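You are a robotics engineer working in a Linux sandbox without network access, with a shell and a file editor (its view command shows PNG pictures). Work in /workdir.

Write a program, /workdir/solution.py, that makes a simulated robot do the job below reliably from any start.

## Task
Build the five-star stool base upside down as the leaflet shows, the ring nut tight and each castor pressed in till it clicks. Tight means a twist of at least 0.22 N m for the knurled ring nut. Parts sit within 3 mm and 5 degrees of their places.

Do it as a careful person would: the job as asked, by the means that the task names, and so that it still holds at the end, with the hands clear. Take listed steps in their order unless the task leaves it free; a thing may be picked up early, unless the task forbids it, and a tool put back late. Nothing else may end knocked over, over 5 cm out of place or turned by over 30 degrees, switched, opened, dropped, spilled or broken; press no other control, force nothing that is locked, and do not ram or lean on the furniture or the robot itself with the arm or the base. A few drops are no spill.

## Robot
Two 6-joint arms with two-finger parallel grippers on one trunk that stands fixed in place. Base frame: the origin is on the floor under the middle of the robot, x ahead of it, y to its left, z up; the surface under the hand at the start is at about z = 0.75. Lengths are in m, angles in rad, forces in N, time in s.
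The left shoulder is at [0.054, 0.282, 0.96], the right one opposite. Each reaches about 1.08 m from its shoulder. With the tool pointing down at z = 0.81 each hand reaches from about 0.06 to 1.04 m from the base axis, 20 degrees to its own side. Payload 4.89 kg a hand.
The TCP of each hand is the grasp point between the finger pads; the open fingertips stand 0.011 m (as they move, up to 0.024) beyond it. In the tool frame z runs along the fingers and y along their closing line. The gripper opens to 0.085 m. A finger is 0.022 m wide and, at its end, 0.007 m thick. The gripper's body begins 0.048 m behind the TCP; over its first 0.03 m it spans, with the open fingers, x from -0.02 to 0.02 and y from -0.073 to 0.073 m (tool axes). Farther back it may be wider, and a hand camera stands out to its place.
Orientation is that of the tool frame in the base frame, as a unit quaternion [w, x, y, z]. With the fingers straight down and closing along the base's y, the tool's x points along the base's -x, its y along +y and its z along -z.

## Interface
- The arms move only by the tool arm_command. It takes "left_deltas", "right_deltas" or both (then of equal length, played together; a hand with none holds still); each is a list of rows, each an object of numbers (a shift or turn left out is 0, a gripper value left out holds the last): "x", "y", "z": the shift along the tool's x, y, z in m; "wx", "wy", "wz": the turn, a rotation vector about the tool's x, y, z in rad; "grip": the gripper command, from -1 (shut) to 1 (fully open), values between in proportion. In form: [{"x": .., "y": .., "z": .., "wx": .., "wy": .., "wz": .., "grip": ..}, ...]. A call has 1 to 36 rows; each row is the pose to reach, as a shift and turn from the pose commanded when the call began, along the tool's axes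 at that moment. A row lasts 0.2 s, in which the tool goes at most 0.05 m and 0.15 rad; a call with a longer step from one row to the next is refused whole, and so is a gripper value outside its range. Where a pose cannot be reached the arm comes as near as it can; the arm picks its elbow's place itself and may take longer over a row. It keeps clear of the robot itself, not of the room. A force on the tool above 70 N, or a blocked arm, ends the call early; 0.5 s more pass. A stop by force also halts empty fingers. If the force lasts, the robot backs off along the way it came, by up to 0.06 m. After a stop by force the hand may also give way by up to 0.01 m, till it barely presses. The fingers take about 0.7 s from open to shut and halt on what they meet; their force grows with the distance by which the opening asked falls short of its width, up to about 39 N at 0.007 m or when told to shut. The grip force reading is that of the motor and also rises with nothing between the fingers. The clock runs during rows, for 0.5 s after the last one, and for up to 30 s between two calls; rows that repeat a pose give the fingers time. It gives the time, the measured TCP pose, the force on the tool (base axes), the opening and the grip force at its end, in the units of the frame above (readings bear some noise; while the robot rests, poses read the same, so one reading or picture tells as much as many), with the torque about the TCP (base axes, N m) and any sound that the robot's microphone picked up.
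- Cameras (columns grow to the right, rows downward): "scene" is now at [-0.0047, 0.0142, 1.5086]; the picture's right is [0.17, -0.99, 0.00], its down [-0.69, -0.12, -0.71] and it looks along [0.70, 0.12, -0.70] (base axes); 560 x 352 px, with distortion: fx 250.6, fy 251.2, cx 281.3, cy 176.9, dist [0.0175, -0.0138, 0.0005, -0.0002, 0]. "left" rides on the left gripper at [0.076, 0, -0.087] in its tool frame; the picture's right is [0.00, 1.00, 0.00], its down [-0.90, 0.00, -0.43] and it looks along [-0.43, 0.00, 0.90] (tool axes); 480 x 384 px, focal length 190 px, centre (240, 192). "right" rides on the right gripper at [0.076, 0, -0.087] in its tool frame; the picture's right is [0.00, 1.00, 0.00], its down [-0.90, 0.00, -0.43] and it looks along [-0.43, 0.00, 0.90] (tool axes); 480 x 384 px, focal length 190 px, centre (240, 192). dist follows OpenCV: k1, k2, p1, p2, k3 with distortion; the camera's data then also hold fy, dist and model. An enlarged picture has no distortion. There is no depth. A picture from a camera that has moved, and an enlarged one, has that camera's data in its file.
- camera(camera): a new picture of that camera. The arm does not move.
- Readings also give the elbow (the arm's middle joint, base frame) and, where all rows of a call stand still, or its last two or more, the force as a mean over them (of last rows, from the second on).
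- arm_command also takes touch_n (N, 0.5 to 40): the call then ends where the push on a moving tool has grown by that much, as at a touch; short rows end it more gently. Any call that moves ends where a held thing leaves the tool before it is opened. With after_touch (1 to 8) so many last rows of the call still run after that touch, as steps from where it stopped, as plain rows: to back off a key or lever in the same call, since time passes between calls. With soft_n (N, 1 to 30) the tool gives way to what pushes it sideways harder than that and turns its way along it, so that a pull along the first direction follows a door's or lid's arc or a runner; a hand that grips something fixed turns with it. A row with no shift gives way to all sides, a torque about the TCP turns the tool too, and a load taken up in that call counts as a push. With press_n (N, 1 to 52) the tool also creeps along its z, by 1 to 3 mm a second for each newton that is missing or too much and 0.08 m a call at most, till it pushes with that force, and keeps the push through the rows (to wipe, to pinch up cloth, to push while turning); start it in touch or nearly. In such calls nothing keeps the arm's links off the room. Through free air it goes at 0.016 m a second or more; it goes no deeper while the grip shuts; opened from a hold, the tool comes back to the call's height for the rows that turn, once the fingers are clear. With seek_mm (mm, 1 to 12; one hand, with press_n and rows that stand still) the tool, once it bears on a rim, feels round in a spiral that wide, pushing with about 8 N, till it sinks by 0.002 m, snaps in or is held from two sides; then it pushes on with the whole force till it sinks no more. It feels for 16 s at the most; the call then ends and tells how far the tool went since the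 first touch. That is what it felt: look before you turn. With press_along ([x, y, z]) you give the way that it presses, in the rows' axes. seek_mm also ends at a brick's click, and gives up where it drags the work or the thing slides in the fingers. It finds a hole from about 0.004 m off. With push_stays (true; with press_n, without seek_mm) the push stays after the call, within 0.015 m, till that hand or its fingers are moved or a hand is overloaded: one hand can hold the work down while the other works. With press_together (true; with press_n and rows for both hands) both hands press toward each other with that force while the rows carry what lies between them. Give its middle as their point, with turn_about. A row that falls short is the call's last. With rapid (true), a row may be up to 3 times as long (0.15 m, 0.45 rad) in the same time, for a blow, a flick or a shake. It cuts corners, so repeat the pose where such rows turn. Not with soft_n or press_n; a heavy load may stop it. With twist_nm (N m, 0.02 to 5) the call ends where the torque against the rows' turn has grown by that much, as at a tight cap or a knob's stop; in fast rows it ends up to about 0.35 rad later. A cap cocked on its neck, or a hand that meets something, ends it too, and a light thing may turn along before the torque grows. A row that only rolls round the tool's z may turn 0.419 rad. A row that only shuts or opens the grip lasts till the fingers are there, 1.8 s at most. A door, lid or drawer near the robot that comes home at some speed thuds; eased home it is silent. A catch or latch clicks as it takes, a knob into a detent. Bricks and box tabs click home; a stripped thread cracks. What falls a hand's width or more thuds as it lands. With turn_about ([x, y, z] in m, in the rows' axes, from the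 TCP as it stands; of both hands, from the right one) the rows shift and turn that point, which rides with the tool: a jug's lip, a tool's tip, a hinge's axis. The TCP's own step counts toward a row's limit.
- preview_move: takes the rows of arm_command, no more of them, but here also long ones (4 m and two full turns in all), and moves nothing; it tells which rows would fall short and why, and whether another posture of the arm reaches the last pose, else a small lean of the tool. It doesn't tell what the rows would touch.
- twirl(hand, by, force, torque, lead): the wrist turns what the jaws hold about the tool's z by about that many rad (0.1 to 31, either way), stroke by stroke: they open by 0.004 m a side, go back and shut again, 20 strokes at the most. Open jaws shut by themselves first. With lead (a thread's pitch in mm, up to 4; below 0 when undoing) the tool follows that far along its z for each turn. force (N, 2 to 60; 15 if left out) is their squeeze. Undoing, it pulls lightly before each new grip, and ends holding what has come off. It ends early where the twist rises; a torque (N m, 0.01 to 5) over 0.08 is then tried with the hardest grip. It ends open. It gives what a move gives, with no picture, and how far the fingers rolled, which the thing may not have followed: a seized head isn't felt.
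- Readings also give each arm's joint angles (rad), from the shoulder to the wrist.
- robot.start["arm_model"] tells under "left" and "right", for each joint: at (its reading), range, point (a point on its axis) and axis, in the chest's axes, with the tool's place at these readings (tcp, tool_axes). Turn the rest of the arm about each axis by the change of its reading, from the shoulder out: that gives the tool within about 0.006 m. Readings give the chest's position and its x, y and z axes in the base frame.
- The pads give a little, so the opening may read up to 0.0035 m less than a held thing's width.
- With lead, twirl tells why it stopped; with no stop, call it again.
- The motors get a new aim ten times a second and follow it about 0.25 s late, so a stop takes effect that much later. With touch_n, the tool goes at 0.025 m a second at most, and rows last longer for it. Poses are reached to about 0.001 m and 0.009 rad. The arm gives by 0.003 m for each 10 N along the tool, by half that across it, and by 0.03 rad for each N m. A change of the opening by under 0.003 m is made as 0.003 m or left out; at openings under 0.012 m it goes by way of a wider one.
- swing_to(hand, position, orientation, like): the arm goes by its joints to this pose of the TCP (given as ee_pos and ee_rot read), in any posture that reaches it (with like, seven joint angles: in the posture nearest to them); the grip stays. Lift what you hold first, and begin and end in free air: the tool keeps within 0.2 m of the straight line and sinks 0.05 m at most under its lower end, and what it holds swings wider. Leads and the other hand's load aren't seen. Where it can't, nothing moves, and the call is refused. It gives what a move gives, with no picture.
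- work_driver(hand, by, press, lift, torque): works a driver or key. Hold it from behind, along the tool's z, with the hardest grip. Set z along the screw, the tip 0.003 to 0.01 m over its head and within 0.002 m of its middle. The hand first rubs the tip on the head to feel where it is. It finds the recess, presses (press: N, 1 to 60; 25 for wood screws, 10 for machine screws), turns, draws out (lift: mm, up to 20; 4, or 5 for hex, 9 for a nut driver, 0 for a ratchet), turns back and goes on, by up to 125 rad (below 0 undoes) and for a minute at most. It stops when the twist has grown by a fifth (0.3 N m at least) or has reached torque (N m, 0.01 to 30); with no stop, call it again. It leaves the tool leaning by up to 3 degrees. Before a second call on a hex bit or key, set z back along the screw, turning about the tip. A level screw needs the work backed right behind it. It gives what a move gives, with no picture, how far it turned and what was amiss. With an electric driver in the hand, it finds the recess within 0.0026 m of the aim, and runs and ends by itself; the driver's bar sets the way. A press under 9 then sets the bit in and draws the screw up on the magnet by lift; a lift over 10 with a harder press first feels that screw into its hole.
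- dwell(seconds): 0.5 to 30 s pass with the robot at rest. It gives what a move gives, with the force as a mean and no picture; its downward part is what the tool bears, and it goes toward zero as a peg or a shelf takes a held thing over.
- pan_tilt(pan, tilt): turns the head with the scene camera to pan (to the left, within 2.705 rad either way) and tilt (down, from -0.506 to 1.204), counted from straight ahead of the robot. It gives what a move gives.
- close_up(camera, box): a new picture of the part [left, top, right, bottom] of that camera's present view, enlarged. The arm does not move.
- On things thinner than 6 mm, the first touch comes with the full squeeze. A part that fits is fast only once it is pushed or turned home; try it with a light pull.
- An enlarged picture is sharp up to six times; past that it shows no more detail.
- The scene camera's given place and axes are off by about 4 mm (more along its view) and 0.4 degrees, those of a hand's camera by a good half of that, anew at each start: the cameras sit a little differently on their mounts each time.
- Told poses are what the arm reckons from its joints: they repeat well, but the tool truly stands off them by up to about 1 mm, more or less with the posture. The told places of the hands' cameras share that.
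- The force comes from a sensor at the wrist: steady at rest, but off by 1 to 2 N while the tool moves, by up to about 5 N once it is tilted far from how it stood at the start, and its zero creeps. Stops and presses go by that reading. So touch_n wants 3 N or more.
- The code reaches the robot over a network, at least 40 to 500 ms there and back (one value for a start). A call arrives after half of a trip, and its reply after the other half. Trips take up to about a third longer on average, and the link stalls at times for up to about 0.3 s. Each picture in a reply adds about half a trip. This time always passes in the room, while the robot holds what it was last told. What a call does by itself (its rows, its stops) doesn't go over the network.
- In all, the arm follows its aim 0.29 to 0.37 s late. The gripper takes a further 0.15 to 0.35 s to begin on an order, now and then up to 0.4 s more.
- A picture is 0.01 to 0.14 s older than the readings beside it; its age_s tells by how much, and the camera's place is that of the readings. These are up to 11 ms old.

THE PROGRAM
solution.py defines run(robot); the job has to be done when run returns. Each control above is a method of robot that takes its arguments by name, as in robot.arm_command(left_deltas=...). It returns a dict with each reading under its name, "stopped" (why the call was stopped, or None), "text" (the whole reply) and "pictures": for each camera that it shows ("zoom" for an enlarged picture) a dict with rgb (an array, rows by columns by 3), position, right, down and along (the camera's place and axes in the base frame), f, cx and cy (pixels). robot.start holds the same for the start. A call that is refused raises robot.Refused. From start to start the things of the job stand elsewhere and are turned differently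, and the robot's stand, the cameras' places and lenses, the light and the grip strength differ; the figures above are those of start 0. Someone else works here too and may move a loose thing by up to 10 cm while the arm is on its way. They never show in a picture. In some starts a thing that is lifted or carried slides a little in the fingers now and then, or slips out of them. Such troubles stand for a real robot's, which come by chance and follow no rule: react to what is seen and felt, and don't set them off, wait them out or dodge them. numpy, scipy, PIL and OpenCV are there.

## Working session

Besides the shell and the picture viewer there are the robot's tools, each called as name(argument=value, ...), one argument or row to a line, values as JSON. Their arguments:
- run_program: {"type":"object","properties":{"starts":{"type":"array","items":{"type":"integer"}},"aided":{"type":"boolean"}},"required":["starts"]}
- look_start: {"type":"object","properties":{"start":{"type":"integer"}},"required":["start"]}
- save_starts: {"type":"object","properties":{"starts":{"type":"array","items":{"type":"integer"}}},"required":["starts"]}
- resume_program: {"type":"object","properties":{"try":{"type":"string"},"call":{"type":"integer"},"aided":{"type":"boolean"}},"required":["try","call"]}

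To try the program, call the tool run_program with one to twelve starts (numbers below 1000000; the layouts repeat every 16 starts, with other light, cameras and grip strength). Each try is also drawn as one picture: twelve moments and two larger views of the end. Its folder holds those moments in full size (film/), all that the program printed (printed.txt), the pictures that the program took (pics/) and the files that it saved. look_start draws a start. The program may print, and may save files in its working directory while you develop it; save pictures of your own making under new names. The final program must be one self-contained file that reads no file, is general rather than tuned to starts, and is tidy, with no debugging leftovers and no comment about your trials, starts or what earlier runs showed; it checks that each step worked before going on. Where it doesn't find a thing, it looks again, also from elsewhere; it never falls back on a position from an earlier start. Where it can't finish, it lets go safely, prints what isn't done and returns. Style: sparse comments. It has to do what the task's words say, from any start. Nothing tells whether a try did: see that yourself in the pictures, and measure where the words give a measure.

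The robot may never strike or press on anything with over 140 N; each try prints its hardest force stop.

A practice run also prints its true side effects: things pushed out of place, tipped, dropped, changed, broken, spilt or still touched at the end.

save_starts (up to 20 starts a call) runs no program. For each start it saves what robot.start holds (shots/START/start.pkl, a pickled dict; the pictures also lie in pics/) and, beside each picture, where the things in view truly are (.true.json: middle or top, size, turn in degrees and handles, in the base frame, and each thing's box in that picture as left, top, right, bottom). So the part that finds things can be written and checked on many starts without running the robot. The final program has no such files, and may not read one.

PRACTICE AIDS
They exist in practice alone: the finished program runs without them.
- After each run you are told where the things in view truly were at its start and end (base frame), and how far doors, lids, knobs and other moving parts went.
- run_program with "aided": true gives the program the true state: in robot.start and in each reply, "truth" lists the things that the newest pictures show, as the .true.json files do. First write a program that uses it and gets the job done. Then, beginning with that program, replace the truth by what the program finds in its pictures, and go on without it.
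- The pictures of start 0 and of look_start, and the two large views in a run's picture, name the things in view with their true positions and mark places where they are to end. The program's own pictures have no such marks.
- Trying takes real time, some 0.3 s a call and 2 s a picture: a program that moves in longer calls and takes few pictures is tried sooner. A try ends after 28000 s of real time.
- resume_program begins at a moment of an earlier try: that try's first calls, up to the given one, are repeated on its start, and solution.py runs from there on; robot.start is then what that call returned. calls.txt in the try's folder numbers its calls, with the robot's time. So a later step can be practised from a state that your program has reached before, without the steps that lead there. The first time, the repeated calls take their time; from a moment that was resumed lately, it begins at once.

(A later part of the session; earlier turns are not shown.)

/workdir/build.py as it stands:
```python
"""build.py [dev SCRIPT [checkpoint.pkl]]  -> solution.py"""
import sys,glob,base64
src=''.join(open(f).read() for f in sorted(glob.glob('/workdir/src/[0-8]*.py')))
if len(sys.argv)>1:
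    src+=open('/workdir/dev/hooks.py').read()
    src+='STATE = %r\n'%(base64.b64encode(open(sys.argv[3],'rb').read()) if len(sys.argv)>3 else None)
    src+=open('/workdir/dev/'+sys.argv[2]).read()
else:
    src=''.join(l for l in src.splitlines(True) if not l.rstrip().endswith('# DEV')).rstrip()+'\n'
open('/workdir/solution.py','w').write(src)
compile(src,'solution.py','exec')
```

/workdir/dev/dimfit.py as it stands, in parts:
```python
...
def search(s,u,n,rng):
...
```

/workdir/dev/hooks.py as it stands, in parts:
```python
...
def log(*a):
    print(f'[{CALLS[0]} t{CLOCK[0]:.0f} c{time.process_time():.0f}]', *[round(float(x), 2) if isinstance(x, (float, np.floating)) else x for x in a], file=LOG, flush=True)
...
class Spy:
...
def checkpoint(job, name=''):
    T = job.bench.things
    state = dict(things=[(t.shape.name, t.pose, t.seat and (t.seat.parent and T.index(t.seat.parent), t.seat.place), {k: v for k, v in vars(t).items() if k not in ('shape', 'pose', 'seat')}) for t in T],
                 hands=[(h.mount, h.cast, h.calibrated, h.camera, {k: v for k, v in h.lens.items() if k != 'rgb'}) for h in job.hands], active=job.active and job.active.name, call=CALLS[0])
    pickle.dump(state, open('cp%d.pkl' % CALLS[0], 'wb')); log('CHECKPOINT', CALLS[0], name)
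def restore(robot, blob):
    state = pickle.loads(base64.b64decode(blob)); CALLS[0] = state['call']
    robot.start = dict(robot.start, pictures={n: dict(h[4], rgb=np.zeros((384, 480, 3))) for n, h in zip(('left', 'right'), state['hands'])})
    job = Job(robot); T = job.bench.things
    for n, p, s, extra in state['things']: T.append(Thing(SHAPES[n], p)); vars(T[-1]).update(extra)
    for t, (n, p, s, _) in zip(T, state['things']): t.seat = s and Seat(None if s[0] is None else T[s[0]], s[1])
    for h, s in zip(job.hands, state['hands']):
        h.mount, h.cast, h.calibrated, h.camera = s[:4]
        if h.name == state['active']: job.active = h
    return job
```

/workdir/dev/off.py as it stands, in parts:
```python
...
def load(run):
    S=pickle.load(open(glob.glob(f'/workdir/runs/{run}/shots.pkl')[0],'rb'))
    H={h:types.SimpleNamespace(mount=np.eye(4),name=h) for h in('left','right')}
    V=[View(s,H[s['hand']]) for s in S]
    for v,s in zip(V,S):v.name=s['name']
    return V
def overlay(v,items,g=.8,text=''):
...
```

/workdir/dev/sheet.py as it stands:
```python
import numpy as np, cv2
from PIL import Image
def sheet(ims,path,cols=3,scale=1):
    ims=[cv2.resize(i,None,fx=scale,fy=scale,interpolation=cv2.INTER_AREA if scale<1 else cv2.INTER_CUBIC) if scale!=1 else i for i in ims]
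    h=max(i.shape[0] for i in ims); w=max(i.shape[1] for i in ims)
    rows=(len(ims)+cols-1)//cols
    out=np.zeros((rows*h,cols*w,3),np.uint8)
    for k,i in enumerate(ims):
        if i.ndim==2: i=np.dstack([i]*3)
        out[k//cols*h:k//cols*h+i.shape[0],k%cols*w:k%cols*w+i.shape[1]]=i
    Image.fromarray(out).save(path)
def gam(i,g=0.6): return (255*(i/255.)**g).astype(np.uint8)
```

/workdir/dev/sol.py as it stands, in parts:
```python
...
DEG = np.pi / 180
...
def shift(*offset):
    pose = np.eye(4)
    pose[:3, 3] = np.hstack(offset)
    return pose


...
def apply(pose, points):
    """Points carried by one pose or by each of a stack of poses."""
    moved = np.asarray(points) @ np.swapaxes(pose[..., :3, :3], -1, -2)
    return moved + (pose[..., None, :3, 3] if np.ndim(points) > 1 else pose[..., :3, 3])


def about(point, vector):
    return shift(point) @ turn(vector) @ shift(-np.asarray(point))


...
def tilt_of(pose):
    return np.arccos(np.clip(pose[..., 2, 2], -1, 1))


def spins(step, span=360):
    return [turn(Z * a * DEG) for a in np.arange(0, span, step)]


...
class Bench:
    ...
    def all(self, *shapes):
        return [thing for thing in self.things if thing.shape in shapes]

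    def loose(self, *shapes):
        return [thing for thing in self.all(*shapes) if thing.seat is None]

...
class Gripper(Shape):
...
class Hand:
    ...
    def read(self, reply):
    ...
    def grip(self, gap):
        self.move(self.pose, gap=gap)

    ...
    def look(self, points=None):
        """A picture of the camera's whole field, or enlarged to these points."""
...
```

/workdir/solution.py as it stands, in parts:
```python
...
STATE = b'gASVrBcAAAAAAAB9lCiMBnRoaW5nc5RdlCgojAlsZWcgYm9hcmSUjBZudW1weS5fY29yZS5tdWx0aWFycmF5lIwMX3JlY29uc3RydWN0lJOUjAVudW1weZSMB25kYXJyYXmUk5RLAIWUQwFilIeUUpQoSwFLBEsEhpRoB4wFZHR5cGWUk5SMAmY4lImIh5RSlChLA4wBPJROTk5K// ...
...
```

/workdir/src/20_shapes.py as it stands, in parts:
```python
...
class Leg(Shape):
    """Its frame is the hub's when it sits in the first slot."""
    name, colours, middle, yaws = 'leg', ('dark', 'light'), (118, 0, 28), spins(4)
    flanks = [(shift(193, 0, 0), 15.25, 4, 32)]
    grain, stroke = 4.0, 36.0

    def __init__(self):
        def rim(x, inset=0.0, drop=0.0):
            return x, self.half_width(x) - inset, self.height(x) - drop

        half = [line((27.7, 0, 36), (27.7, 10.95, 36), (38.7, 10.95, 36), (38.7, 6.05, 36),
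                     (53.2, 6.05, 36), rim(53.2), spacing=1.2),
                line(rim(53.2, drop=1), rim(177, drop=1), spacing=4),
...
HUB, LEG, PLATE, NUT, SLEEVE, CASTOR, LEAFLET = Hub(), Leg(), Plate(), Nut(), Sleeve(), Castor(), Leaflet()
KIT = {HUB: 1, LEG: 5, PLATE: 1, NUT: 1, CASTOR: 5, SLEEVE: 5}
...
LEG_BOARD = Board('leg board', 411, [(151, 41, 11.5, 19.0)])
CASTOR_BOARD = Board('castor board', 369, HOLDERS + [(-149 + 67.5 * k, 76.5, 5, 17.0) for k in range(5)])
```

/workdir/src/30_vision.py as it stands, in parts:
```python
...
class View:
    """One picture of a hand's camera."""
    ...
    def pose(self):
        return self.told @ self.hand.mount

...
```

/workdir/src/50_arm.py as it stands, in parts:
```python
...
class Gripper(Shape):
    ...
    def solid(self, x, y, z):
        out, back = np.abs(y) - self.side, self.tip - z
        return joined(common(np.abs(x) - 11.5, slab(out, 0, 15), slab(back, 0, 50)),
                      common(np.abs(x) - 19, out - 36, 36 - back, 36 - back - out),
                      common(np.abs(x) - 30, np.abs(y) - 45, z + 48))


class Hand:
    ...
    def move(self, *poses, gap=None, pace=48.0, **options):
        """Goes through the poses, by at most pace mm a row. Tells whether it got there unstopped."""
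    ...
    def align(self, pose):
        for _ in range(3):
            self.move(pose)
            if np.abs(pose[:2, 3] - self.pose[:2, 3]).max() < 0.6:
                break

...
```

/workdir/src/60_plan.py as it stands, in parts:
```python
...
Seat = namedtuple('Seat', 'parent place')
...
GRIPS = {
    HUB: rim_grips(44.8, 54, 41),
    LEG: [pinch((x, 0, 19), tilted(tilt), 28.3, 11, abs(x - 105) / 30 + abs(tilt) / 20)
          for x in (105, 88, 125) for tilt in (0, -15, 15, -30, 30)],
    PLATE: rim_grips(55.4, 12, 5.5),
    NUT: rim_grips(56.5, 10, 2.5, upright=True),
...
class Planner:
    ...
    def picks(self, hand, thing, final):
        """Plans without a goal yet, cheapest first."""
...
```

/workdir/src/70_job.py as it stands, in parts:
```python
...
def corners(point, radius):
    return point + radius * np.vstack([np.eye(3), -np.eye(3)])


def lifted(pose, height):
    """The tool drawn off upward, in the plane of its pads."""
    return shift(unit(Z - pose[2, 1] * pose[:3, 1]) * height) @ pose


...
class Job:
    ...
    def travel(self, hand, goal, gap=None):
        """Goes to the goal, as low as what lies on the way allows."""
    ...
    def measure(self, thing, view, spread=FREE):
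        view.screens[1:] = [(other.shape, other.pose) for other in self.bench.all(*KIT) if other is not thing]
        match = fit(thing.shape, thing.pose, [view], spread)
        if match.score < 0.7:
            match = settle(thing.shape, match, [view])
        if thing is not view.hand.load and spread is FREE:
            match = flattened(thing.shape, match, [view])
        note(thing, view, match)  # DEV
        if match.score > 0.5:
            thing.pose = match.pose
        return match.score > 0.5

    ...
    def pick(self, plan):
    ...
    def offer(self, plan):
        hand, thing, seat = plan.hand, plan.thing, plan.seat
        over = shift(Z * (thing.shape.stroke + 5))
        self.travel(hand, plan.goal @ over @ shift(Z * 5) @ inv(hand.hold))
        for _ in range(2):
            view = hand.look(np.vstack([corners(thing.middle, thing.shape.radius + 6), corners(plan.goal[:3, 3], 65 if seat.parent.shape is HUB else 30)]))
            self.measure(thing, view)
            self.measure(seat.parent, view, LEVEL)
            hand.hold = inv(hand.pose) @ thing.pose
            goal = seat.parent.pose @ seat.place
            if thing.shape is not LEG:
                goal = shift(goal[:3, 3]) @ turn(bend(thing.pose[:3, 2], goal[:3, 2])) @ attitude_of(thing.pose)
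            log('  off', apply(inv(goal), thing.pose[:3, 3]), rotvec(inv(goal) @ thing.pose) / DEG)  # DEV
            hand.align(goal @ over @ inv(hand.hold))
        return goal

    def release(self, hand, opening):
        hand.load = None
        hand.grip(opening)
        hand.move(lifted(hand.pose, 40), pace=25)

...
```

```bash
cd /workdir/dev; cat > rec.py <<'E'
from off import *
import os
SH={s.name:s for s in (*KIT,LEAFLET,LEG_BOARD,CASTOR_BOARD)}
def rundir(r): return glob.glob(f'/workdir/runs/{r}*')[0]
def records(r): return pickle.load(open(rundir(r)+'/records.pkl','rb'))
def first_call(r):
    import re
    m=re.search(r'RESUMED (\d+)',open(rundir(r)+'/log.txt').read());return int(m.group(1)) if m else 0
def view_of(r,R,off=None):
    off=first_call(r) if off is None else off
    f=[x for x in glob.glob(f"{rundir(r)}/pics/{R['call']-off:03d}_*.png")][0]
    v=View(dict(R['pic'],rgb=np.array(Image.open(f).convert('RGB'))),types.SimpleNamespace(mount=R['mount'],cast=R['cast'],load=None))
    v.screens=[(SH[s] if isinstance(s,str) else Gripper(s),p) for s,p in R['screens']]
    return v
if __name__=='__main__':
    r=sys.argv[1];A=records(r);ims=[]
    for k in map(int,sys.argv[2:]):
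        R=A[k];v=view_of(r,R);ims.append(overlay(v,[(SH[R['shape']],R['pose'])],text=f"{k} {R['shape']} {R['score']:.2f}"))
    sheet(ims,'../pics/a.png',3 if len(ims)>4 else 2,1 if len(ims)>4 else 1.4)
E
sed -i "s/CALLS\[0\] = state\['call'\]/CALLS[0] = state['call']; log('RESUMED', CALLS[0])/" hooks.py; echo "RESUMED 92" >> ../runs/009_start0/log.txt; ls ../runs/009_start0/pics | head -5; python3 rec.py 009 3 4 5 10 11 15
```

```text
118_zoom.json
118_zoom.png
125_zoom.json
125_zoom.png
128_zoom.jsonTraceback (most recent call last):
  File "/workdir/dev/rec.py", line 18, in <module>
    R=A[k];v=view_of(r,R);ims.append(overlay(v,[(SH[R['shape']],R['pose'])],text=f"{k} {R['shape']} {R['score']:.2f}"))
             ~~~~~~~^^^^^
  File "/workdir/dev/rec.py", line 11, in view_of
    f=[x for x in glob.glob(f"{rundir(r)}/pics/{R['call']-off:03d}_*.png")][0]
      ~~~~~~~~~~~~~~~~~~~~~~~~~~~~~~~~~~~~~~~~~~~~~~~~~~~~~~~~~~~~~~~~~~~~~^^^
IndexError: list index out of range
```

```bash
cd /workdir; ls runs/009_start0/pics/*.png | xargs -n1 basename | tr '\n' ' '; echo; ls runs/007_start0/pics/*.png | xargs -n1 basename | tr '\n' ' '; echo; grep close_up runs/009_start0/calls.txt | tail -24 | cut -d' ' -f1 | tr '\n' ' '; cat runs/009_start0/pics/118_zoom.json
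```

```text
118_zoom.png 125_zoom.png 128_zoom.png 134_zoom.png 147_zoom.png 149_zoom.png 156_zoom.png 158_zoom.png 166_zoom.png 173_zoom.png 175_zoom.png 180_zoom.png 183_zoom.png 189_zoom.png 191_zoom.png 199_zoom.png 
000_left.png 000_right.png 000_scene.png 002_left.png 003_zoom.png 004_zoom.png 005_zoom.png 006_zoom.png 009_right.png 010_zoom.png 011_zoom.png 012_zoom.png 013_zoom.png 018_zoom.png 021_zoom.png 024_zoom.png 026_zoom.png 029_zoom.png 042_zoom.png 050_zoom.png 052_zoom.png 060_zoom.png 068_zoom.png 070_zoom.png 079_zoom.png 087_zoom.png 089_zoom.png 098_zoom.png 105_zoom.png 107_zoom.png 116_zoom.png 123_zoom.png 125_zoom.png 129_left.png 
53 55 62 69 71 78 84 86 94 100 103 108 120 122 128 130 137 143 145 150 152 158 160 167 {"position": [0.8586, 0.03, 0.9276], "right": [0.4944, -0.8692, -0.0012], "down": [-0.7843, -0.4467, 0.4305], "along": [-0.3748, -0.2119, -0.9026], "f": 950.8, "cx": 242.0, "cy": 218.5, "age_s": 0.046}
```

```bash
cd /workdir/dev; python3 - <<'E'
s=open('rec.py').read()
a=s.index("def first_call");b=s.index("    v=View(")
s=s[:a]+'''import json,functools
@functools.cache
def index(r): return [(f[:-4]+'png',json.load(open(f))) for f in sorted(glob.glob(rundir(r)+'/pics/*.json')) if 'true' not in f]
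def view_of(r,R):
    P=R['pic']
    f=min(index(r),key=lambda e:norm(np.array(e[1]['position'])-P['position'])*1000+abs(e[1].get('f',0)-P['f'])+abs(e[1]['cx']-P['cx'])+abs(e[1]['cy']-P['cy'])+abs(e[1].get('age_s',0)-P.get('age_s',0)))[0]
'''+s[b:]
open('rec.py','w').write(s)
E
python3 rec.py 009 3 4 5 10 11 15 && echo ok
```

```text
ok
```

View /workdir/pics/a.png

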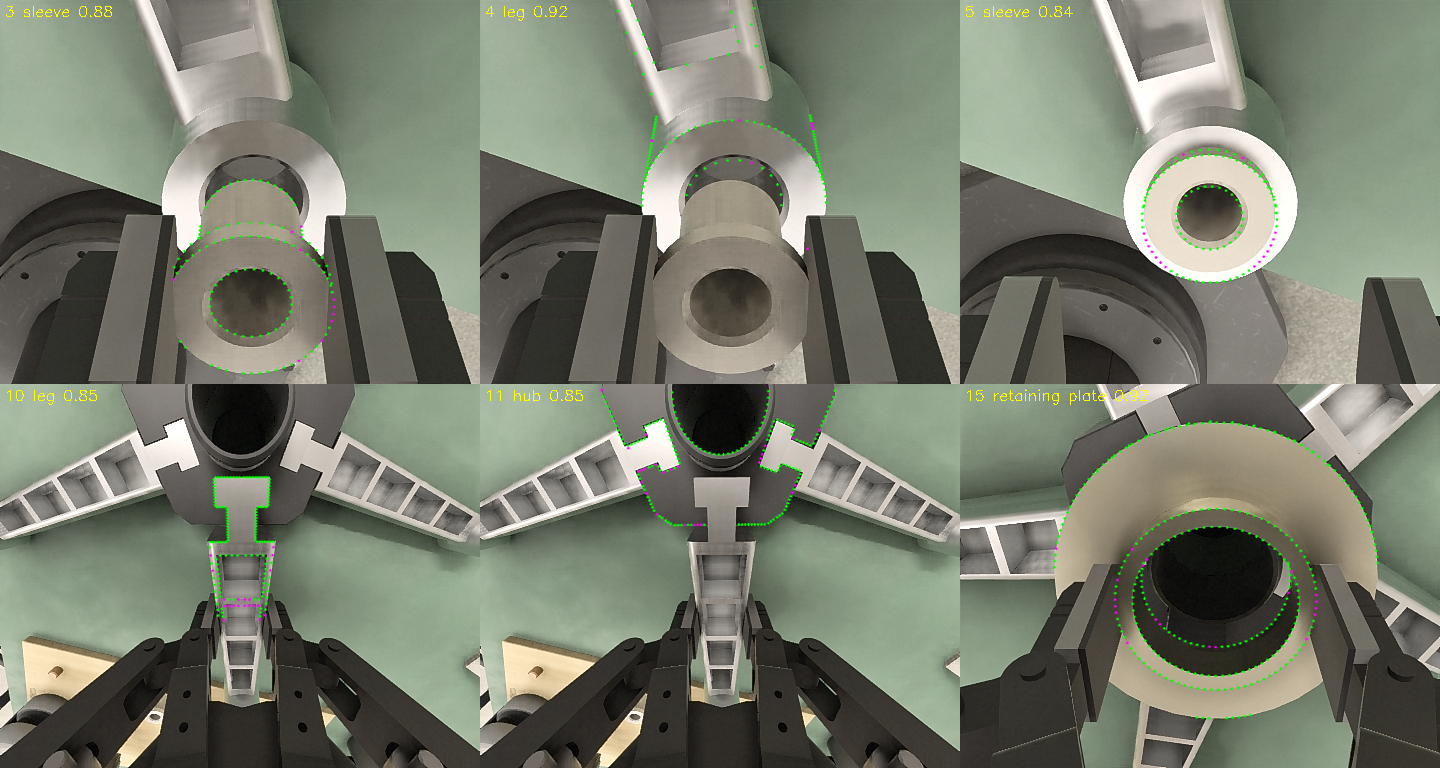

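```bash
cd /workdir; sed -i 's/out - 36, 36 - back, 36 - back - out),/out - 36, 36 - back, 36 - back - out, 12 - np.abs(y)),/' src/50_arm.py
cat > dev/p3.py <<'E'
def run(robot):
    robot = Spy(robot); job = restore(robot, STATE); b = job.bench; L = job.left
    hub, = b.all(HUB)
    seat = Seat(hub, spins(72)[4])
    plan = job.plan(b.loose(LEG), [(0, seat, hub.pose @ seat.place)])
    job.pick(plan); goal = job.offer(plan); leg = plan.thing
    off = lambda: apply(inv(goal), apply(leg.pose, (36, 0, 0))) - (36, 0, 0)
    for dx, dy in (0, 0), (0.8, 0), (-0.8, 0), (0, 0.8), (0, -0.8), (1.6, 0), (-1.6, 0), (0, 1.6), (0, -1.6):
        L.align(goal @ shift(dx, dy, 39) @ inv(L.hold)); a = off()
        L.move(shift(Z * -12) @ L.pose, touch_n=8); log('plain', a, off(), L.force)
        L.move(goal @ shift(dx, dy, 39) @ inv(L.hold))
    for dx, dy in (1.5, 0), (0, -1.5), (-1.2, 1.2):
        goal = job.offer(plan)
        L.align(goal @ shift(dx, dy, 39) @ inv(L.hold)); a = off()
        L.move(shift(Z * -12) @ L.pose, touch_n=5); log('plain', a, off(), L.force)
        L.move(*[L.pose] * 3, press_n=8, seek_mm=3); log('seek', off(), L.force)
        L.move(shift(Z * (40 - off()[2])) @ L.pose, pace=5)
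    print(L.reply['text'])
E
python3 build.py dev p3.py runs/009_start0/cp120.pkl
```

```text
(no output)
```

resume_program(
  try="009_start0",
  call=120,
)

```text
start 0: the program ran to its end; ended at 390 s after 76 calls; force stops 0; side effects: kd leg2 is still touched; picture: runs/010_start0/film.png
truly, at the start (base frame, m): slotted hub middle [0.823, 0.167, 0.783], turned -49.0 degrees; aluminium leg middle [0.607, 0.524, 0.777], turned -90.0 degrees; nylon sleeve middle [0.579, -0.253, 0.771], turned -141.0 degrees; aluminium leg middle [0.663, 0.524, 0.777], turned -90.0 degrees; nylon sleeve middle [0.763, -0.091, 0.771], turned -55.0 degrees; aluminium leg middle [0.719, 0.524, 0.777], turned -90.0 degrees; nylon sleeve middle [0.715, -0.09, 0.771], turned -56.0 degrees; aluminium leg middle [0.775, 0.524, 0.777], turned -90.0 degrees; nylon sleeve middle [0.796, -0.011, 0.762], turned 110.0 degrees; aluminium leg middle [0.831, 0.524, 0.777], turned -90.0 degrees; nylon sleeve middle [0.897, -0.112, 0.771], turned -69.0 degrees; retaining plate middle [0.922, 0.57, 0.767], turned -90.0 degrees; push-in castor middle [0.591, -0.164, 0.785], turned 168.0 degrees; push-in castor middle [0.668, -0.158, 0.803], turned -91.0 degrees; push-in castor middle [0.819, -0.256, 0.783], turned -62.0 degrees; push-in castor middle [1.004, -0.111, 0.774], turned 104.0 degrees
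truly, at the end (base frame, m): slotted hub middle [0.725, 0.175, 0.783], turned -58.0 degrees; aluminium leg middle [0.622, 0.108, 0.768], turned -146.0 degrees; nylon sleeve middle [0.579, -0.253, 0.771], turned -141.0 degrees; aluminium leg middle [0.751, 0.056, 0.804], turned -77.0 degrees; nylon sleeve middle [0.763, -0.091, 0.771], turned -55.0 degrees; aluminium leg middle [0.628, 0.246, 0.768], turned 143.0 degrees; nylon sleeve middle [0.715, -0.09, 0.771], turned -56.0 degrees; aluminium leg middle [0.764, 0.285, 0.768], turned 70.0 degrees; nylon sleeve middle [0.56, 0.066, 0.776], turned 90.0 degrees; aluminium leg middle [0.841, 0.167, 0.768], turned -3.0 degrees; nylon sleeve middle [0.897, -0.112, 0.771], turned -69.0 degrees; push-in castor middle [0.591, -0.164, 0.785], turned 168.0 degrees; push-in castor middle [0.668, -0.158, 0.803], turned -91.0 degrees; push-in castor middle [0.819, -0.256, 0.783], turned -62.0 degrees; push-in castor middle [1.004, -0.111, 0.774], turned 104.0 degrees; push-in castor middle [0.877, -0.234, 0.803], turned -91.0 degrees
clock: 389.9
left_ee_pos: [0.7464, 0.0717, 0.8182]
left_ee_rot: [0.073, 0.628, 0.773, -0.054]
left_contact_force: [0.6, 0.6, -2.7]
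left_wrist_torque: [-0.06, 0.09, 0.01]
left_finger_gap: 0.0283
left_grasp_force: 39.1
left_joint angles: [0.244, 0.785, 0.0, 1.361, 2.234, 1.412, -1.115]
left_elbow: [0.3501, 0.3409, 1.261]
right_ee_pos: [0.4329, -0.6206, 1.0999]
right_ee_rot: [0.001, -0.001, 1.0, -0.002]
right_contact_force: [-0.3, 0.2, -0.3]
right_wrist_torque: [-0.01, -0.02, 0.02]
right_finger_gap: 0.0852
right_grasp_force: 0.0
right_joint angles: [-0.815, -0.213, 0.0, 1.871, 1.662, 1.573, -0.817]
right_elbow: [0.0031, -0.3502, 1.3751]
left joints allow a turn about the tool's z of: [1.92, -4.189]
chest position: [0.0001, -0.0001, 0.9599]
chest axes: [[1.0, 0.0, -0.0001], [0.0, 1.0, 0.0], [0.0001, 0.0, 1.0]]
head pan, tilt: [0.173, 0.78]
```

```bash
cd /workdir; cat $(ls -d runs/* | tail -1)/log.txt | grep -v "see#.* leg"
```

```text
[120 t0 c1] RESUMED 120
[125 t246 c1]   grip 28.3 28.3 [-0.3 -0.3  0.4] 38.8
[126 t247 c1]   lifted 28.3 [ 0.1 -0.3 -3.2]
[128 t251 c1]   see#2 hub 0.88 moved [1.72 0.76 0.2 ] [-0.    0.    0.69] at [717.12 182.43 749.54] tilt 0.0
[128 t251 c1]   off [ 0.69 -2.39 44.72] [-0.67 -0.64 -0.9 ]
[130 t253 c1]   see#4 hub 0.9 moved [-0.13  0.07 -0.03] [-0.    0.   -0.08] at [716.99 182.51 749.51] tilt 0.0
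[130 t253 c1]   off [-0.29 -0.54 42.35] [0.11 0.41 0.37]
[136 t260 c1] plain [ 0.56 -0.29 39.1 ] [ 0.53 -0.07 26.7 ] [-1.6  1.  -2.1]
[141 t266 c1] plain [ 0.55  0.76 38.65] [ 0.5   0.55 26.52] [ 0.  -1.3 -1.3]
[145 t271 c1] plain [-0.24  0.4  39.4 ] [-0.24  0.4  27.1 ] [-0.7  0.1 -1.5]
[148 t275 c1] plain [-0.5   0.76 39.23] [-0.56  0.88 27.13] [ 0.2 -0.4 -2.1]
[152 t279 c1] plain [ 0.29 -1.12 38.55] [ 0.19 -0.58 26.72] [ 0.4  0.1 -1.5]
[156 t284 c1] plain [ 1.34 -0.19 38.53] [ 0.8   0.21 26.53] [-0.4  1.2 -1.5]
[159 t288 c1]    STOP arm_command stopped in row 1 (left hand): TOUCH
[159 t288 c1] plain [-1.71 -0.53 38.54] [-2.05 -0.22 32.96] [ 0.  -0.7 -1.8]
[163 t292 c1] plain [ 0.16  1.43 39.24] [ 0.15  1.66 30.57] [ 0.2 -1.   3.4]
[166 t296 c1] plain [ 0.09 -2.26 39.2 ] [ 0.14 -1.73 29.7 ] [ 0.2 -0.7  2.8]
[169 t299 c2]   see#6 hub 0.91 moved [-0.05 -0.23  0.26] [0.   0.   0.07] at [716.94 182.28 749.77] tilt 0.0
[169 t299 c2]   off [-1.29 -3.55 59.26] [0.05 8.15 0.21]
[171 t301 c2]   see#8 hub 0.9 moved [ 0.44 -0.41 -0.61] [-0.    0.   -0.62] at [717.37 181.87 749.16] tilt 0.0
[171 t301 c2]   off [-0.65  0.68 42.17] [-0.41  0.44  0.34]
[174 t304 c2] plain [ 1.22  0.3  38.85] [ 0.75 -0.51 27.13] [ 0.   1.1 -1.4]
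[175 t325 c2]    EXTRA arm_command {'the left tool went since the first touch': [-0.0007, -0.0023, -0.0002]}
[175 t325 c2] seek [6.64 2.66 0.1 ] [3.7 3.3 4.7]
[178 t329 c2]   see#10 hub 0.93 moved [ 3.46 -4.19  0.71] [ 0.49  0.44 -2.53] at [720.56 177.99 749.88] tilt 0.66
[178 t329 c2]   off [-5.87 -4.93 45.85] [ 0.28 -0.48  2.73]
[181 t332 c2]   see#12 hub 0.86 moved [ 0.2  -0.1  -0.07] [-0.   -0.    0.02] at [720.76 177.89 749.81] tilt 0.66
[181 t332 c2]   off [-0.47 -0.45 41.25] [-0.12  0.22  0.21]
[184 t336 c2] plain [ 0.34 -1.44 39.14] [ 0.56 -1.37 28.56] [ 2.4 -0.4  0.1]
[185 t356 c2]    EXTRA arm_command {'the left tool went since the first touch': [-0.0019, -0.0018, -0.0004]}
[185 t356 c2] seek [ 5.47 -7.11 -0.3 ] [ 3.2 -1.9  3.9]
[188 t361 c3]   see#14 hub 0.92 moved [-6.38 -2.32  0.05] [-0.02 -0.12 -0.25] at [714.46 175.56 749.86] tilt 0.58
[188 t361 c3]   off [-6.56  3.72 51.  ] [0.21 2.2  2.06]
[191 t364 c3]   see#16 hub 0.93 moved [ 0.06 -0.17 -0.41] [-0.   -0.    0.09] at [714.52 175.39 749.45] tilt 0.57
[191 t364 c3]   off [ 0.01 -0.48 41.01] [ 0.13 -0.06 -0.17]
[194 t368 c3] plain [-0.7   1.6  39.44] [-0.82  0.84 28.3 ] [-0.6 -2.5  0.4]
[195 t387 c3]    EXTRA arm_command {'the left tool went since the first touch': [0.0018, -0.0005, -0.0004]}
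[195 t387 c3] seek [5.25 6.67 0.38] [-0.9  5.1  5.8]
```

```bash
cd /workdir; sed -i 's/grain, stroke = 4.0, 36.0/grain, stroke = 4.0, 33.5/' src/20_shapes.py
cat > dev/p2.py <<'E'
def run(robot):
    robot = Spy(robot); job = restore(robot, STATE); b = job.bench; L = job.left
    hub, = b.all(HUB); legs = [t for t in b.all(LEG) if t.seat]
    def down(plan, goal, n=8, past=3):
        L.move(shift(Z * -past) @ goal @ inv(L.hold), touch_n=n); log(plan.thing.shape.name, apply(inv(goal), plan.thing.pose[:3, 3]), L.force, L.reply['left_wrist_torque'])
    def enter(plan, goal):
        f = L.force; L.move(shift(Z * (plan.thing.shape.stroke - 7)) @ goal @ inv(L.hold), pace=3); log('enter', apply(inv(goal), plan.thing.pose[:3, 3]), L.force - f)
    seat = Seat(hub, spins(72)[4])
    plan = job.plan(b.loose(LEG), [(0, seat, hub.pose @ seat.place)])
    job.pick(plan); goal = job.offer(plan); enter(plan, goal); down(plan, goal)
    job.release(L, plan.opening); plan.thing.seat = seat; checkpoint(job)
    for shape, z in (PLATE, 36), (NUT, 52):
        seat = Seat(hub, shift(Z * z))
        plan = job.plan(b.loose(shape), [(0, seat, hub.pose @ seat.place @ s) for s in spins(15)], False)
        log('tilt', 180 - tilt_of(plan.grip.pose) / DEG)
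        job.pick(plan); goal = job.offer(plan)
        if shape is PLATE: enter(plan, goal)
        down(plan, goal, 5)
        job.release(L, plan.opening); plan.thing.seat = seat
        job.measure(plan.thing, L.look(corners(plan.thing.middle, 60))); checkpoint(job)
    nut = plan.thing; g = GRIPS[NUT][0]
    tool = shift(hub.pose[:2, 3], nut.pose[2, 3]) @ g.pose
    L.move(shift(Z * 30) @ tool); L.align(tool); L.grip(0); log('nut', L.gap, L.force, L.pose[:3, 3]); checkpoint(job)
    for k in range(3):
        L.read(robot.twirl(hand='left', by=12, force=25, torque=0.4, lead=3)); log('twirl', L.gap, L.force, L.pose[:3, 3])
        print(L.reply['text'][-700:])
        job.measure(nut, L.look(corners(nut.middle, 50)))
        if L.reply['stopped']: break
    job.release(L, 80); checkpoint(job)
E
python3 build.py dev p2.py runs/009_start0/cp120.pkl
```

```text
(no output)
```

resume_program(
  try="009_start0",
  call=120,
)

```text
start 0: the program ran to its end; ended at 417 s after 57 calls; force stops 0; side effects: none; picture: runs/011_start0/film.png
truly, at the start (base frame, m): slotted hub middle [0.823, 0.167, 0.783], turned -49.0 degrees; aluminium leg middle [0.607, 0.524, 0.777], turned -90.0 degrees; nylon sleeve middle [0.579, -0.253, 0.771], turned -141.0 degrees; aluminium leg middle [0.663, 0.524, 0.777], turned -90.0 degrees; nylon sleeve middle [0.763, -0.091, 0.771], turned -55.0 degrees; aluminium leg middle [0.719, 0.524, 0.777], turned -90.0 degrees; nylon sleeve middle [0.715, -0.09, 0.771], turned -56.0 degrees; aluminium leg middle [0.775, 0.524, 0.777], turned -90.0 degrees; nylon sleeve middle [0.796, -0.011, 0.762], turned 110.0 degrees; aluminium leg middle [0.831, 0.524, 0.777], turned -90.0 degrees; nylon sleeve middle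 [0.897, -0.112, 0.771], turned -69.0 degrees; retaining plate middle [0.922, 0.57, 0.767], turned -90.0 degrees; push-in castor middle [0.591, -0.164, 0.785], turned 168.0 degrees; push-in castor middle [0.668, -0.158, 0.803], turned -91.0 degrees; push-in castor middle [0.819, -0.256, 0.783], turned -62.0 degrees; push-in castor middle [1.004, -0.111, 0.774], turned 104.0 degrees
truly, at the end (base frame, m): slotted hub middle [0.721, 0.185, 0.783], turned -71.0 degrees; aluminium leg middle [0.603, 0.149, 0.768], turned -164.0 degrees; nylon sleeve middle [0.579, -0.253, 0.771], turned -141.0 degrees; aluminium leg middle [0.715, 0.064, 0.768], turned -92.0 degrees; nylon sleeve middle [0.763, -0.091, 0.771], turned -55.0 degrees; aluminium leg middle [0.649, 0.282, 0.768], turned 124.0 degrees; nylon sleeve middle [0.715, -0.09, 0.771], turned -56.0 degrees; aluminium leg middle [0.789, 0.279, 0.768], turned 52.0 degrees; nylon sleeve middle [0.53, 0.128, 0.776], turned 67.0 degrees; aluminium leg middle [0.83, 0.145, 0.768], turned -20.0 degrees; nylon sleeve middle [0.897, -0.112, 0.771], turned -69.0 degrees; retaining plate middle [0.718, 0.184, 0.794], turned -138.0 degrees; push-in castor middle [0.591, -0.164, 0.785], turned 168.0 degrees; push-in castor middle [0.668, -0.158, 0.803], turned -91.0 degrees; push-in castor middle [0.819, -0.256, 0.783], turned -62.0 degrees; push-in castor middle [1.004, -0.111, 0.774], turned 104.0 degrees
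rist_torque: [0.0, 0.02, 0.01]
left_finger_gap: 0.0692
left_grasp_force: 0.0
left_joint angles: [0.159, 0.67, 0.0, 1.51, 2.182, 1.585, -2.414]
left_elbow: [0.32, 0.3708, 1.2929]
right_ee_pos: [0.4329, -0.6205, 1.1001]
right_ee_rot: [0.001, -0.001, 1.0, -0.002]
right_contact_force: [-0.4, -0.1, 0.0]
right_mean force: [-0.2, -0.02, -0.05]
right_wrist_torque: [0.01, -0.02, 0.01]
right_finger_gap: 0.0852
right_grasp_force: 0.0
right_joint angles: [-0.815, -0.213, 0.0, 1.869, 1.662, 1.573, -0.817]
right_elbow: [0.003, -0.35, 1.3751]
chest position: [0.0, -0.0001, 0.9599]
chest axes: [[1.0, 0.0, 0.0], [0.0, 1.0, 0.0], [0.0, 0.0, 1.0]]
head pan, tilt: [0.173, 0.78]
fingers rolled: 12.008
strokes: 5
p_force: 0.0
left_joint angles: [0.154, 0.667, 0.0, 1.524, 2.203, 1.576, -0.267]
left_elbow: [0.319, 0.3728, 1.2942]
right_ee_pos: [0.4329, -0.6205, 1.1001]
right_ee_rot: [0.001, -0.001, 1.0, -0.002]
right_contact_force: [-0.4, -0.1, -0.3]
right_mean force: [-0.36, 0.03, -0.12]
right_wrist_torque: [-0.01, -0.04, 0.0]
right_finger_gap: 0.0852
right_grasp_force: 0.1
right_joint angles: [-0.815, -0.213, 0.0, 1.869, 1.662, 1.573, -0.817]
right_elbow: [0.003, -0.35, 1.3751]
chest position: [0.0, -0.0001, 0.9599]
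chest axes: [[1.0, 0.0, 0.0], [0.0, 1.0, 0.0], [0.0, 0.0, 1.0]]
head pan, tilt: [0.173, 0.78]
fingers rolled: 6.981
strokes: 5
stopped: the twist at the wrist rose to the torque asked for
```

```bash
cd /workdir; cat $(ls -d runs/* | tail -1)/log.txt | grep -v "see#.* leg"
```

```text
[120 t0 c0] RESUMED 120
[125 t245 c1]   grip 28.3 28.3 [ 0.1 -0.2 -0.4] 38.7
[126 t246 c1]   lifted 28.3 [-0.3 -0.1 -3.1]
[128 t251 c1]   see#2 hub 0.87 moved [1.65 0.78 0.23] [-0.   -0.    0.56] at [717.06 182.44 749.58] tilt 0.0
[128 t251 c1]   off [-6.67 -0.84 48.89] [ 0.14  5.79 -1.62]
[131 t255 c1]   see#4 hub 0.85 moved [-0.04 -0.1  -0.19] [-0.    0.    0.02] at [717.02 182.34 749.39] tilt 0.0
[131 t255 c1]   off [-0.16 -0.36 38.99] [ 0.2  -0.29  0.22]
[133 t259 c1] enter [ 0.16  0.12 25.24] [-1.   0.1  0.6]
[134 t261 c1] leg [-0.77  0.19  0.26] [-0.6  0.2  3.1] [0.04, 0.05, -0.09]
[136 t264 c1] CHECKPOINT 136 
[136 t264 c1] tilt 0.0
[138 t268 c1]   see#5 retaining plate 0.95 moved [ 2.37  0.76 -1.82] [0. 0. 0.] at [921.97 569.41 758.61] tilt 0.0
[141 t275 c1]   grip 56.0 55.4 [-0.2  0.1 -0.3] 38.2
[142 t276 c1]   lifted 56.0 [ 0.  -0.3 -2.7]
[144 t280 c2]   see#6 retaining plate 0.93 moved [ 0.03  0.51 -0.07] [ 0.53  0.29 -0.  ] at [715.8  183.19 825.35] tilt 0.87
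[144 t280 c2]   see#7 hub 0.77 moved [-0.64  1.05  2.22] [ 0.    0.   -0.03] at [716.38 183.39 751.62] tilt 0.0
[144 t280 c2]   off [-0.41 -0.46 37.74] [0.09 0.86 0.  ]
[146 t282 c2]   see#8 retaining plate 0.92 moved [-0.52 -0.41 -0.2 ] [ 0.05 -0.05 -0.  ] at [715.79 183.11 822.25] tilt 0.16
[146 t282 c2]   see#9 hub 0.73 moved [-0.39 -0.15 -0.3 ] [-0.    0.   -0.11] at [715.99 183.24 751.32] tilt 0.0
[146 t282 c2]   off [-0.11 -0.21 34.93] [0.15 0.04 0.  ]
[148 t285 c2] enter [ 0.46  0.32 23.03] [-0.4 -0.2 -0.1]
[149 t287 c2] retaining plate [ 0.08  0.47 -2.27] [ 0.   0.  -0.1] [-0.09, 0.06, 0.05]
[152 t290 c2]   see#10 retaining plate 0.87 moved [-0.45  0.16  0.55] [-0.16  0.04 -0.  ] at [715.84 183.74 785.6 ] tilt 0.0
[152 t290 c2] CHECKPOINT 152 
[152 t290 c2] tilt 0.0
[154 t294 c2]   see#11 ring nut 0.97 moved [ 2.8  -0.47 -1.17] [ 0. -0.  0.] at [970.75 378.46 749.76] tilt 0.0
[157 t300 c2]   grip 56.0 56.5 [ 0.4 -1.3  3.4] 38.8
[158 t302 c2]   lifted 56.0 [-0.2 -0.3 -1. ]
[160 t305 c2]   see#12 ring nut 0.9 moved [-0.2  -0.15 -1.1 ] [-0.3  -0.11 -0.  ] at [714.69 183.96 826.06] tilt 0.71
[160 t305 c2]   see#13 hub 0.58 moved [ 0.09  0.17 -0.55] [ 0.11  2.53 -0.46] at [714.49 183.48 750.8 ] tilt 2.54
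[160 t305 c2]   off [-3.18 -0.18 23.19] [ 0.25 -3.14  0.  ]
[162 t307 c2]   see#14 ring nut 0.89 moved [ 0.31 -0.03 -0.23] [-0.04 -0.06  0.  ] at [718.06 183.6  821.67] tilt 2.68
[162 t307 c3]   see#15 hub 0.65 moved [ 0.18  0.07 -0.68] [ 0.92  0.49 -0.03] at [714.35 184.14 750.14] tilt 3.2
[162 t307 c3]   off [-0.26  0.71 19.62] [-0.94 -0.6  -0.  ]
[164 t311 c3]    STOP arm_command stopped in row 1 (left hand): TOUCH
[164 t311 c3] ring nut [-0.12 -0.79  7.81] [-0.2 -2.9 -1. ] [0.36, -0.19, 0.04]
[167 t314 c3]   see#16 ring nut 0.94 moved [-0.28  1.02  0.39] [-1.49 -2.34 -0.  ] at [717.25 183.14 810.25] tilt 0.0
[167 t314 c3] CHECKPOINT 167 
[171 t321 c3] nut 55.3 [ 0.2 -0.4  0.2] [714.7 183.5 832.5]
[171 t321 c3] CHECKPOINT 171 
[172 t364 c3]    EXTRA twirl {'fingers rolled': 12.008, 'strokes': 5}
[172 t364 c3] twirl 69.2 [-0.1  0.   0. ] [716.5 183.  826.9]
[173 t364 c3]   see#17 ring nut 0.97 moved [-0.61  0.25 -5.94] [0.  0.  0.1] at [716.64 183.39 804.31] tilt 0.0
[174 t414 c3]    STOP twirl the twist at the wrist rose to the torque asked for
[174 t414 c3]    EXTRA twirl {'fingers rolled': 6.981, 'strokes': 5}
[174 t414 c3] twirl 69.2 [-0.7 -0.2 -0.6] [716.4 183.3 825.3]
[175 t414 c3]   see#18 ring nut 0.94 moved [-0.4   0.23 -3.43] [-0. -0. -0.] at [716.24 183.62 800.88] tilt 0.0
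[177 t417 c3] CHECKPOINT 177 
```

```bash
cd /workdir; sed -i 's/        if match.score < 0.7:$/        if match.score < 0.7 and spread is FREE:/; s/self.measure(seat.parent, view, LEVEL)/self.measure(seat.parent, view, FLAT)/' src/70_job.py
cat > dev/p4.py <<'E'
def run(robot):
    robot = Spy(robot); job = restore(robot, STATE); b = job.bench; L = job.left
    hub, = b.all(HUB); legs = b.all(LEG)
    m = about(hub.pose[:3, 3], Z * -20.5 * DEG)
    for t in b.things:
        if t.seat: t.pose = m @ t.pose
    def down(plan, goal, n=8, past=3):
        H = plan.hand
        H.move(shift(Z * -past) @ goal @ inv(H.hold), touch_n=n); log(plan.thing.shape.name, apply(inv(goal), plan.thing.pose[:3, 3]), H.force, H.reply[H.name + '_wrist_torque'])
    job.hands = (L,)
    for k in range(2):
        used = [t.seat.parent for t in b.all(SLEEVE) if t.seat]
        seats = [Seat(l, shift(193, 0, 13.8)) for l in legs if l not in used]
        plan = job.plan(b.loose(SLEEVE), [(0, seat, seat.parent.pose @ seat.place @ s) for seat in seats for s in spins(15)]); sl = plan.thing
        job.pick(plan); goal = job.offer(plan); down(plan, goal, 5)
        job.release(L, plan.opening); sl.pose = goal; job.measure(sl, L.look(corners(sl.middle, 30))); sl.seat = plan.seat; checkpoint(job)
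    for k in range(2):
        used = [t.seat.parent for t in b.all(CASTOR) if t.seat]
        seats = [Seat(l, shift(0, 0, 4.4)) for l in b.all(SLEEVE) if l.seat and l not in used]
        plan = job.plan([t for t in b.loose(CASTOR) if (tilt_of(t.pose) > 1) == k], [(0, seat, seat.parent.pose @ seat.place @ s) for seat in seats for s in spins(15)], k == 0); c = plan.thing
        log('plan', plan.cost, c.middle, 180 - tilt_of(c.pose @ plan.grip.pose) / DEG, 180 - tilt_of(plan.goal @ plan.grip.pose) / DEG, plan.grip.width)
        job.pick(plan); goal = job.offer(plan); down(plan, goal, 5)
        if k == 1:
            job.release(L, plan.opening); job.measure(c, L.look(corners(c.middle, 70))); checkpoint(job)
            p2 = job.planner.picks(L, c, True) or [p for p in job.planner.picks(L, c, False)]
            tool = c.pose @ p2[0].grip.pose
            job.travel(L, lifted(tool, 50), 70); job.measure(c, L.look(corners(c.middle, 70))); tool = c.pose @ p2[0].grip.pose
            L.move(lifted(tool, 40)); L.move(tool, touch_n=8); L.grip(0); log('regrip', L.gap, L.force)
            L.load, L.hold = c, inv(L.pose) @ c.pose
        base = L.pose
        for n in (8, 16, 24, 32, 42, 50):
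            L.move(*[L.pose] * 8, press_n=n); log('press', n, apply(inv(goal), c.pose[:3, 3]), L.force, L.gap)
            if 'click' in L.reply['text']: print(L.reply['text'][-400:]); break
        job.release(L, 70); c.seat = plan.seat; job.measure(c, L.look(corners(c.middle, 70))); checkpoint(job)
E
python3 build.py dev p4.py runs/011_start0/cp177.pkl
```

```text
(no output)
```

resume_program(
  try="011_start0",
  call=177,
)

```text
start 0: the program ran to its end; ended at 483 s after 82 calls; force stops 0; side effects: kd sleeve1 on the floor; kd castor2 on the floor; picture: runs/012_start0/film.png
truly, at the start (base frame, m): slotted hub middle [0.823, 0.167, 0.783], turned -49.0 degrees; aluminium leg middle [0.607, 0.524, 0.777], turned -90.0 degrees; nylon sleeve middle [0.579, -0.253, 0.771], turned -141.0 degrees; aluminium leg middle [0.663, 0.524, 0.777], turned -90.0 degrees; nylon sleeve middle [0.763, -0.091, 0.771], turned -55.0 degrees; aluminium leg middle [0.719, 0.524, 0.777], turned -90.0 degrees; nylon sleeve middle [0.715, -0.09, 0.771], turned -56.0 degrees; aluminium leg middle [0.775, 0.524, 0.777], turned -90.0 degrees; nylon sleeve middle [0.796, -0.011, 0.762], turned 110.0 degrees; aluminium leg middle [0.831, 0.524, 0.777], turned -90.0 degrees; nylon sleeve middle [0.897, -0.112, 0.771], turned -69.0 degrees; retaining plate middle [0.922, 0.57, 0.767], turned -90.0 degrees; push-in castor middle [0.591, -0.164, 0.785], turned 168.0 degrees; push-in castor middle [0.668, -0.158, 0.803], turned -91.0 degrees; push-in castor middle [0.819, -0.256, 0.783], turned -62.0 degrees; push-in castor middle [1.004, -0.111, 0.774], turned 104.0 degrees
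truly, at the end (base frame, m): slotted hub middle [0.719, 0.186, 0.783], turned -53.0 degrees; aluminium leg middle [0.619, 0.114, 0.768], turned -145.0 degrees; nylon sleeve middle [0.387, 0.413, 0.01], turned -32.0 degrees; aluminium leg middle [0.758, 0.066, 0.784], turned -70.0 degrees; nylon sleeve middle [0.857, 0.371, 0.76], turned -167.0 degrees; aluminium leg middle [0.618, 0.251, 0.768], turned 146.0 degrees; nylon sleeve middle [0.715, -0.09, 0.771], turned -56.0 degrees; aluminium leg middle [0.751, 0.297, 0.768], turned 73.0 degrees; nylon sleeve middle [0.556, 0.072, 0.776], turned 98.0 degrees; aluminium leg middle [0.836, 0.184, 0.768], turned 0.0 degrees; nylon sleeve middle [0.896, -0.112, 0.771], turned -69.0 degrees; push-in castor middle [0.565, 0.387, 0.769], turned -166.0 degrees; push-in castor middle [0.647, -0.038, 0.019], turned 92.0 degrees; push-in castor middle [0.819, -0.256, 0.783], turned -62.0 degrees; push-in castor middle [1.004, -0.111, 0.774], turned 104.0 degrees; push-in castor middle [0.877, -0.234, 0.803], turned -91.0 degrees
```

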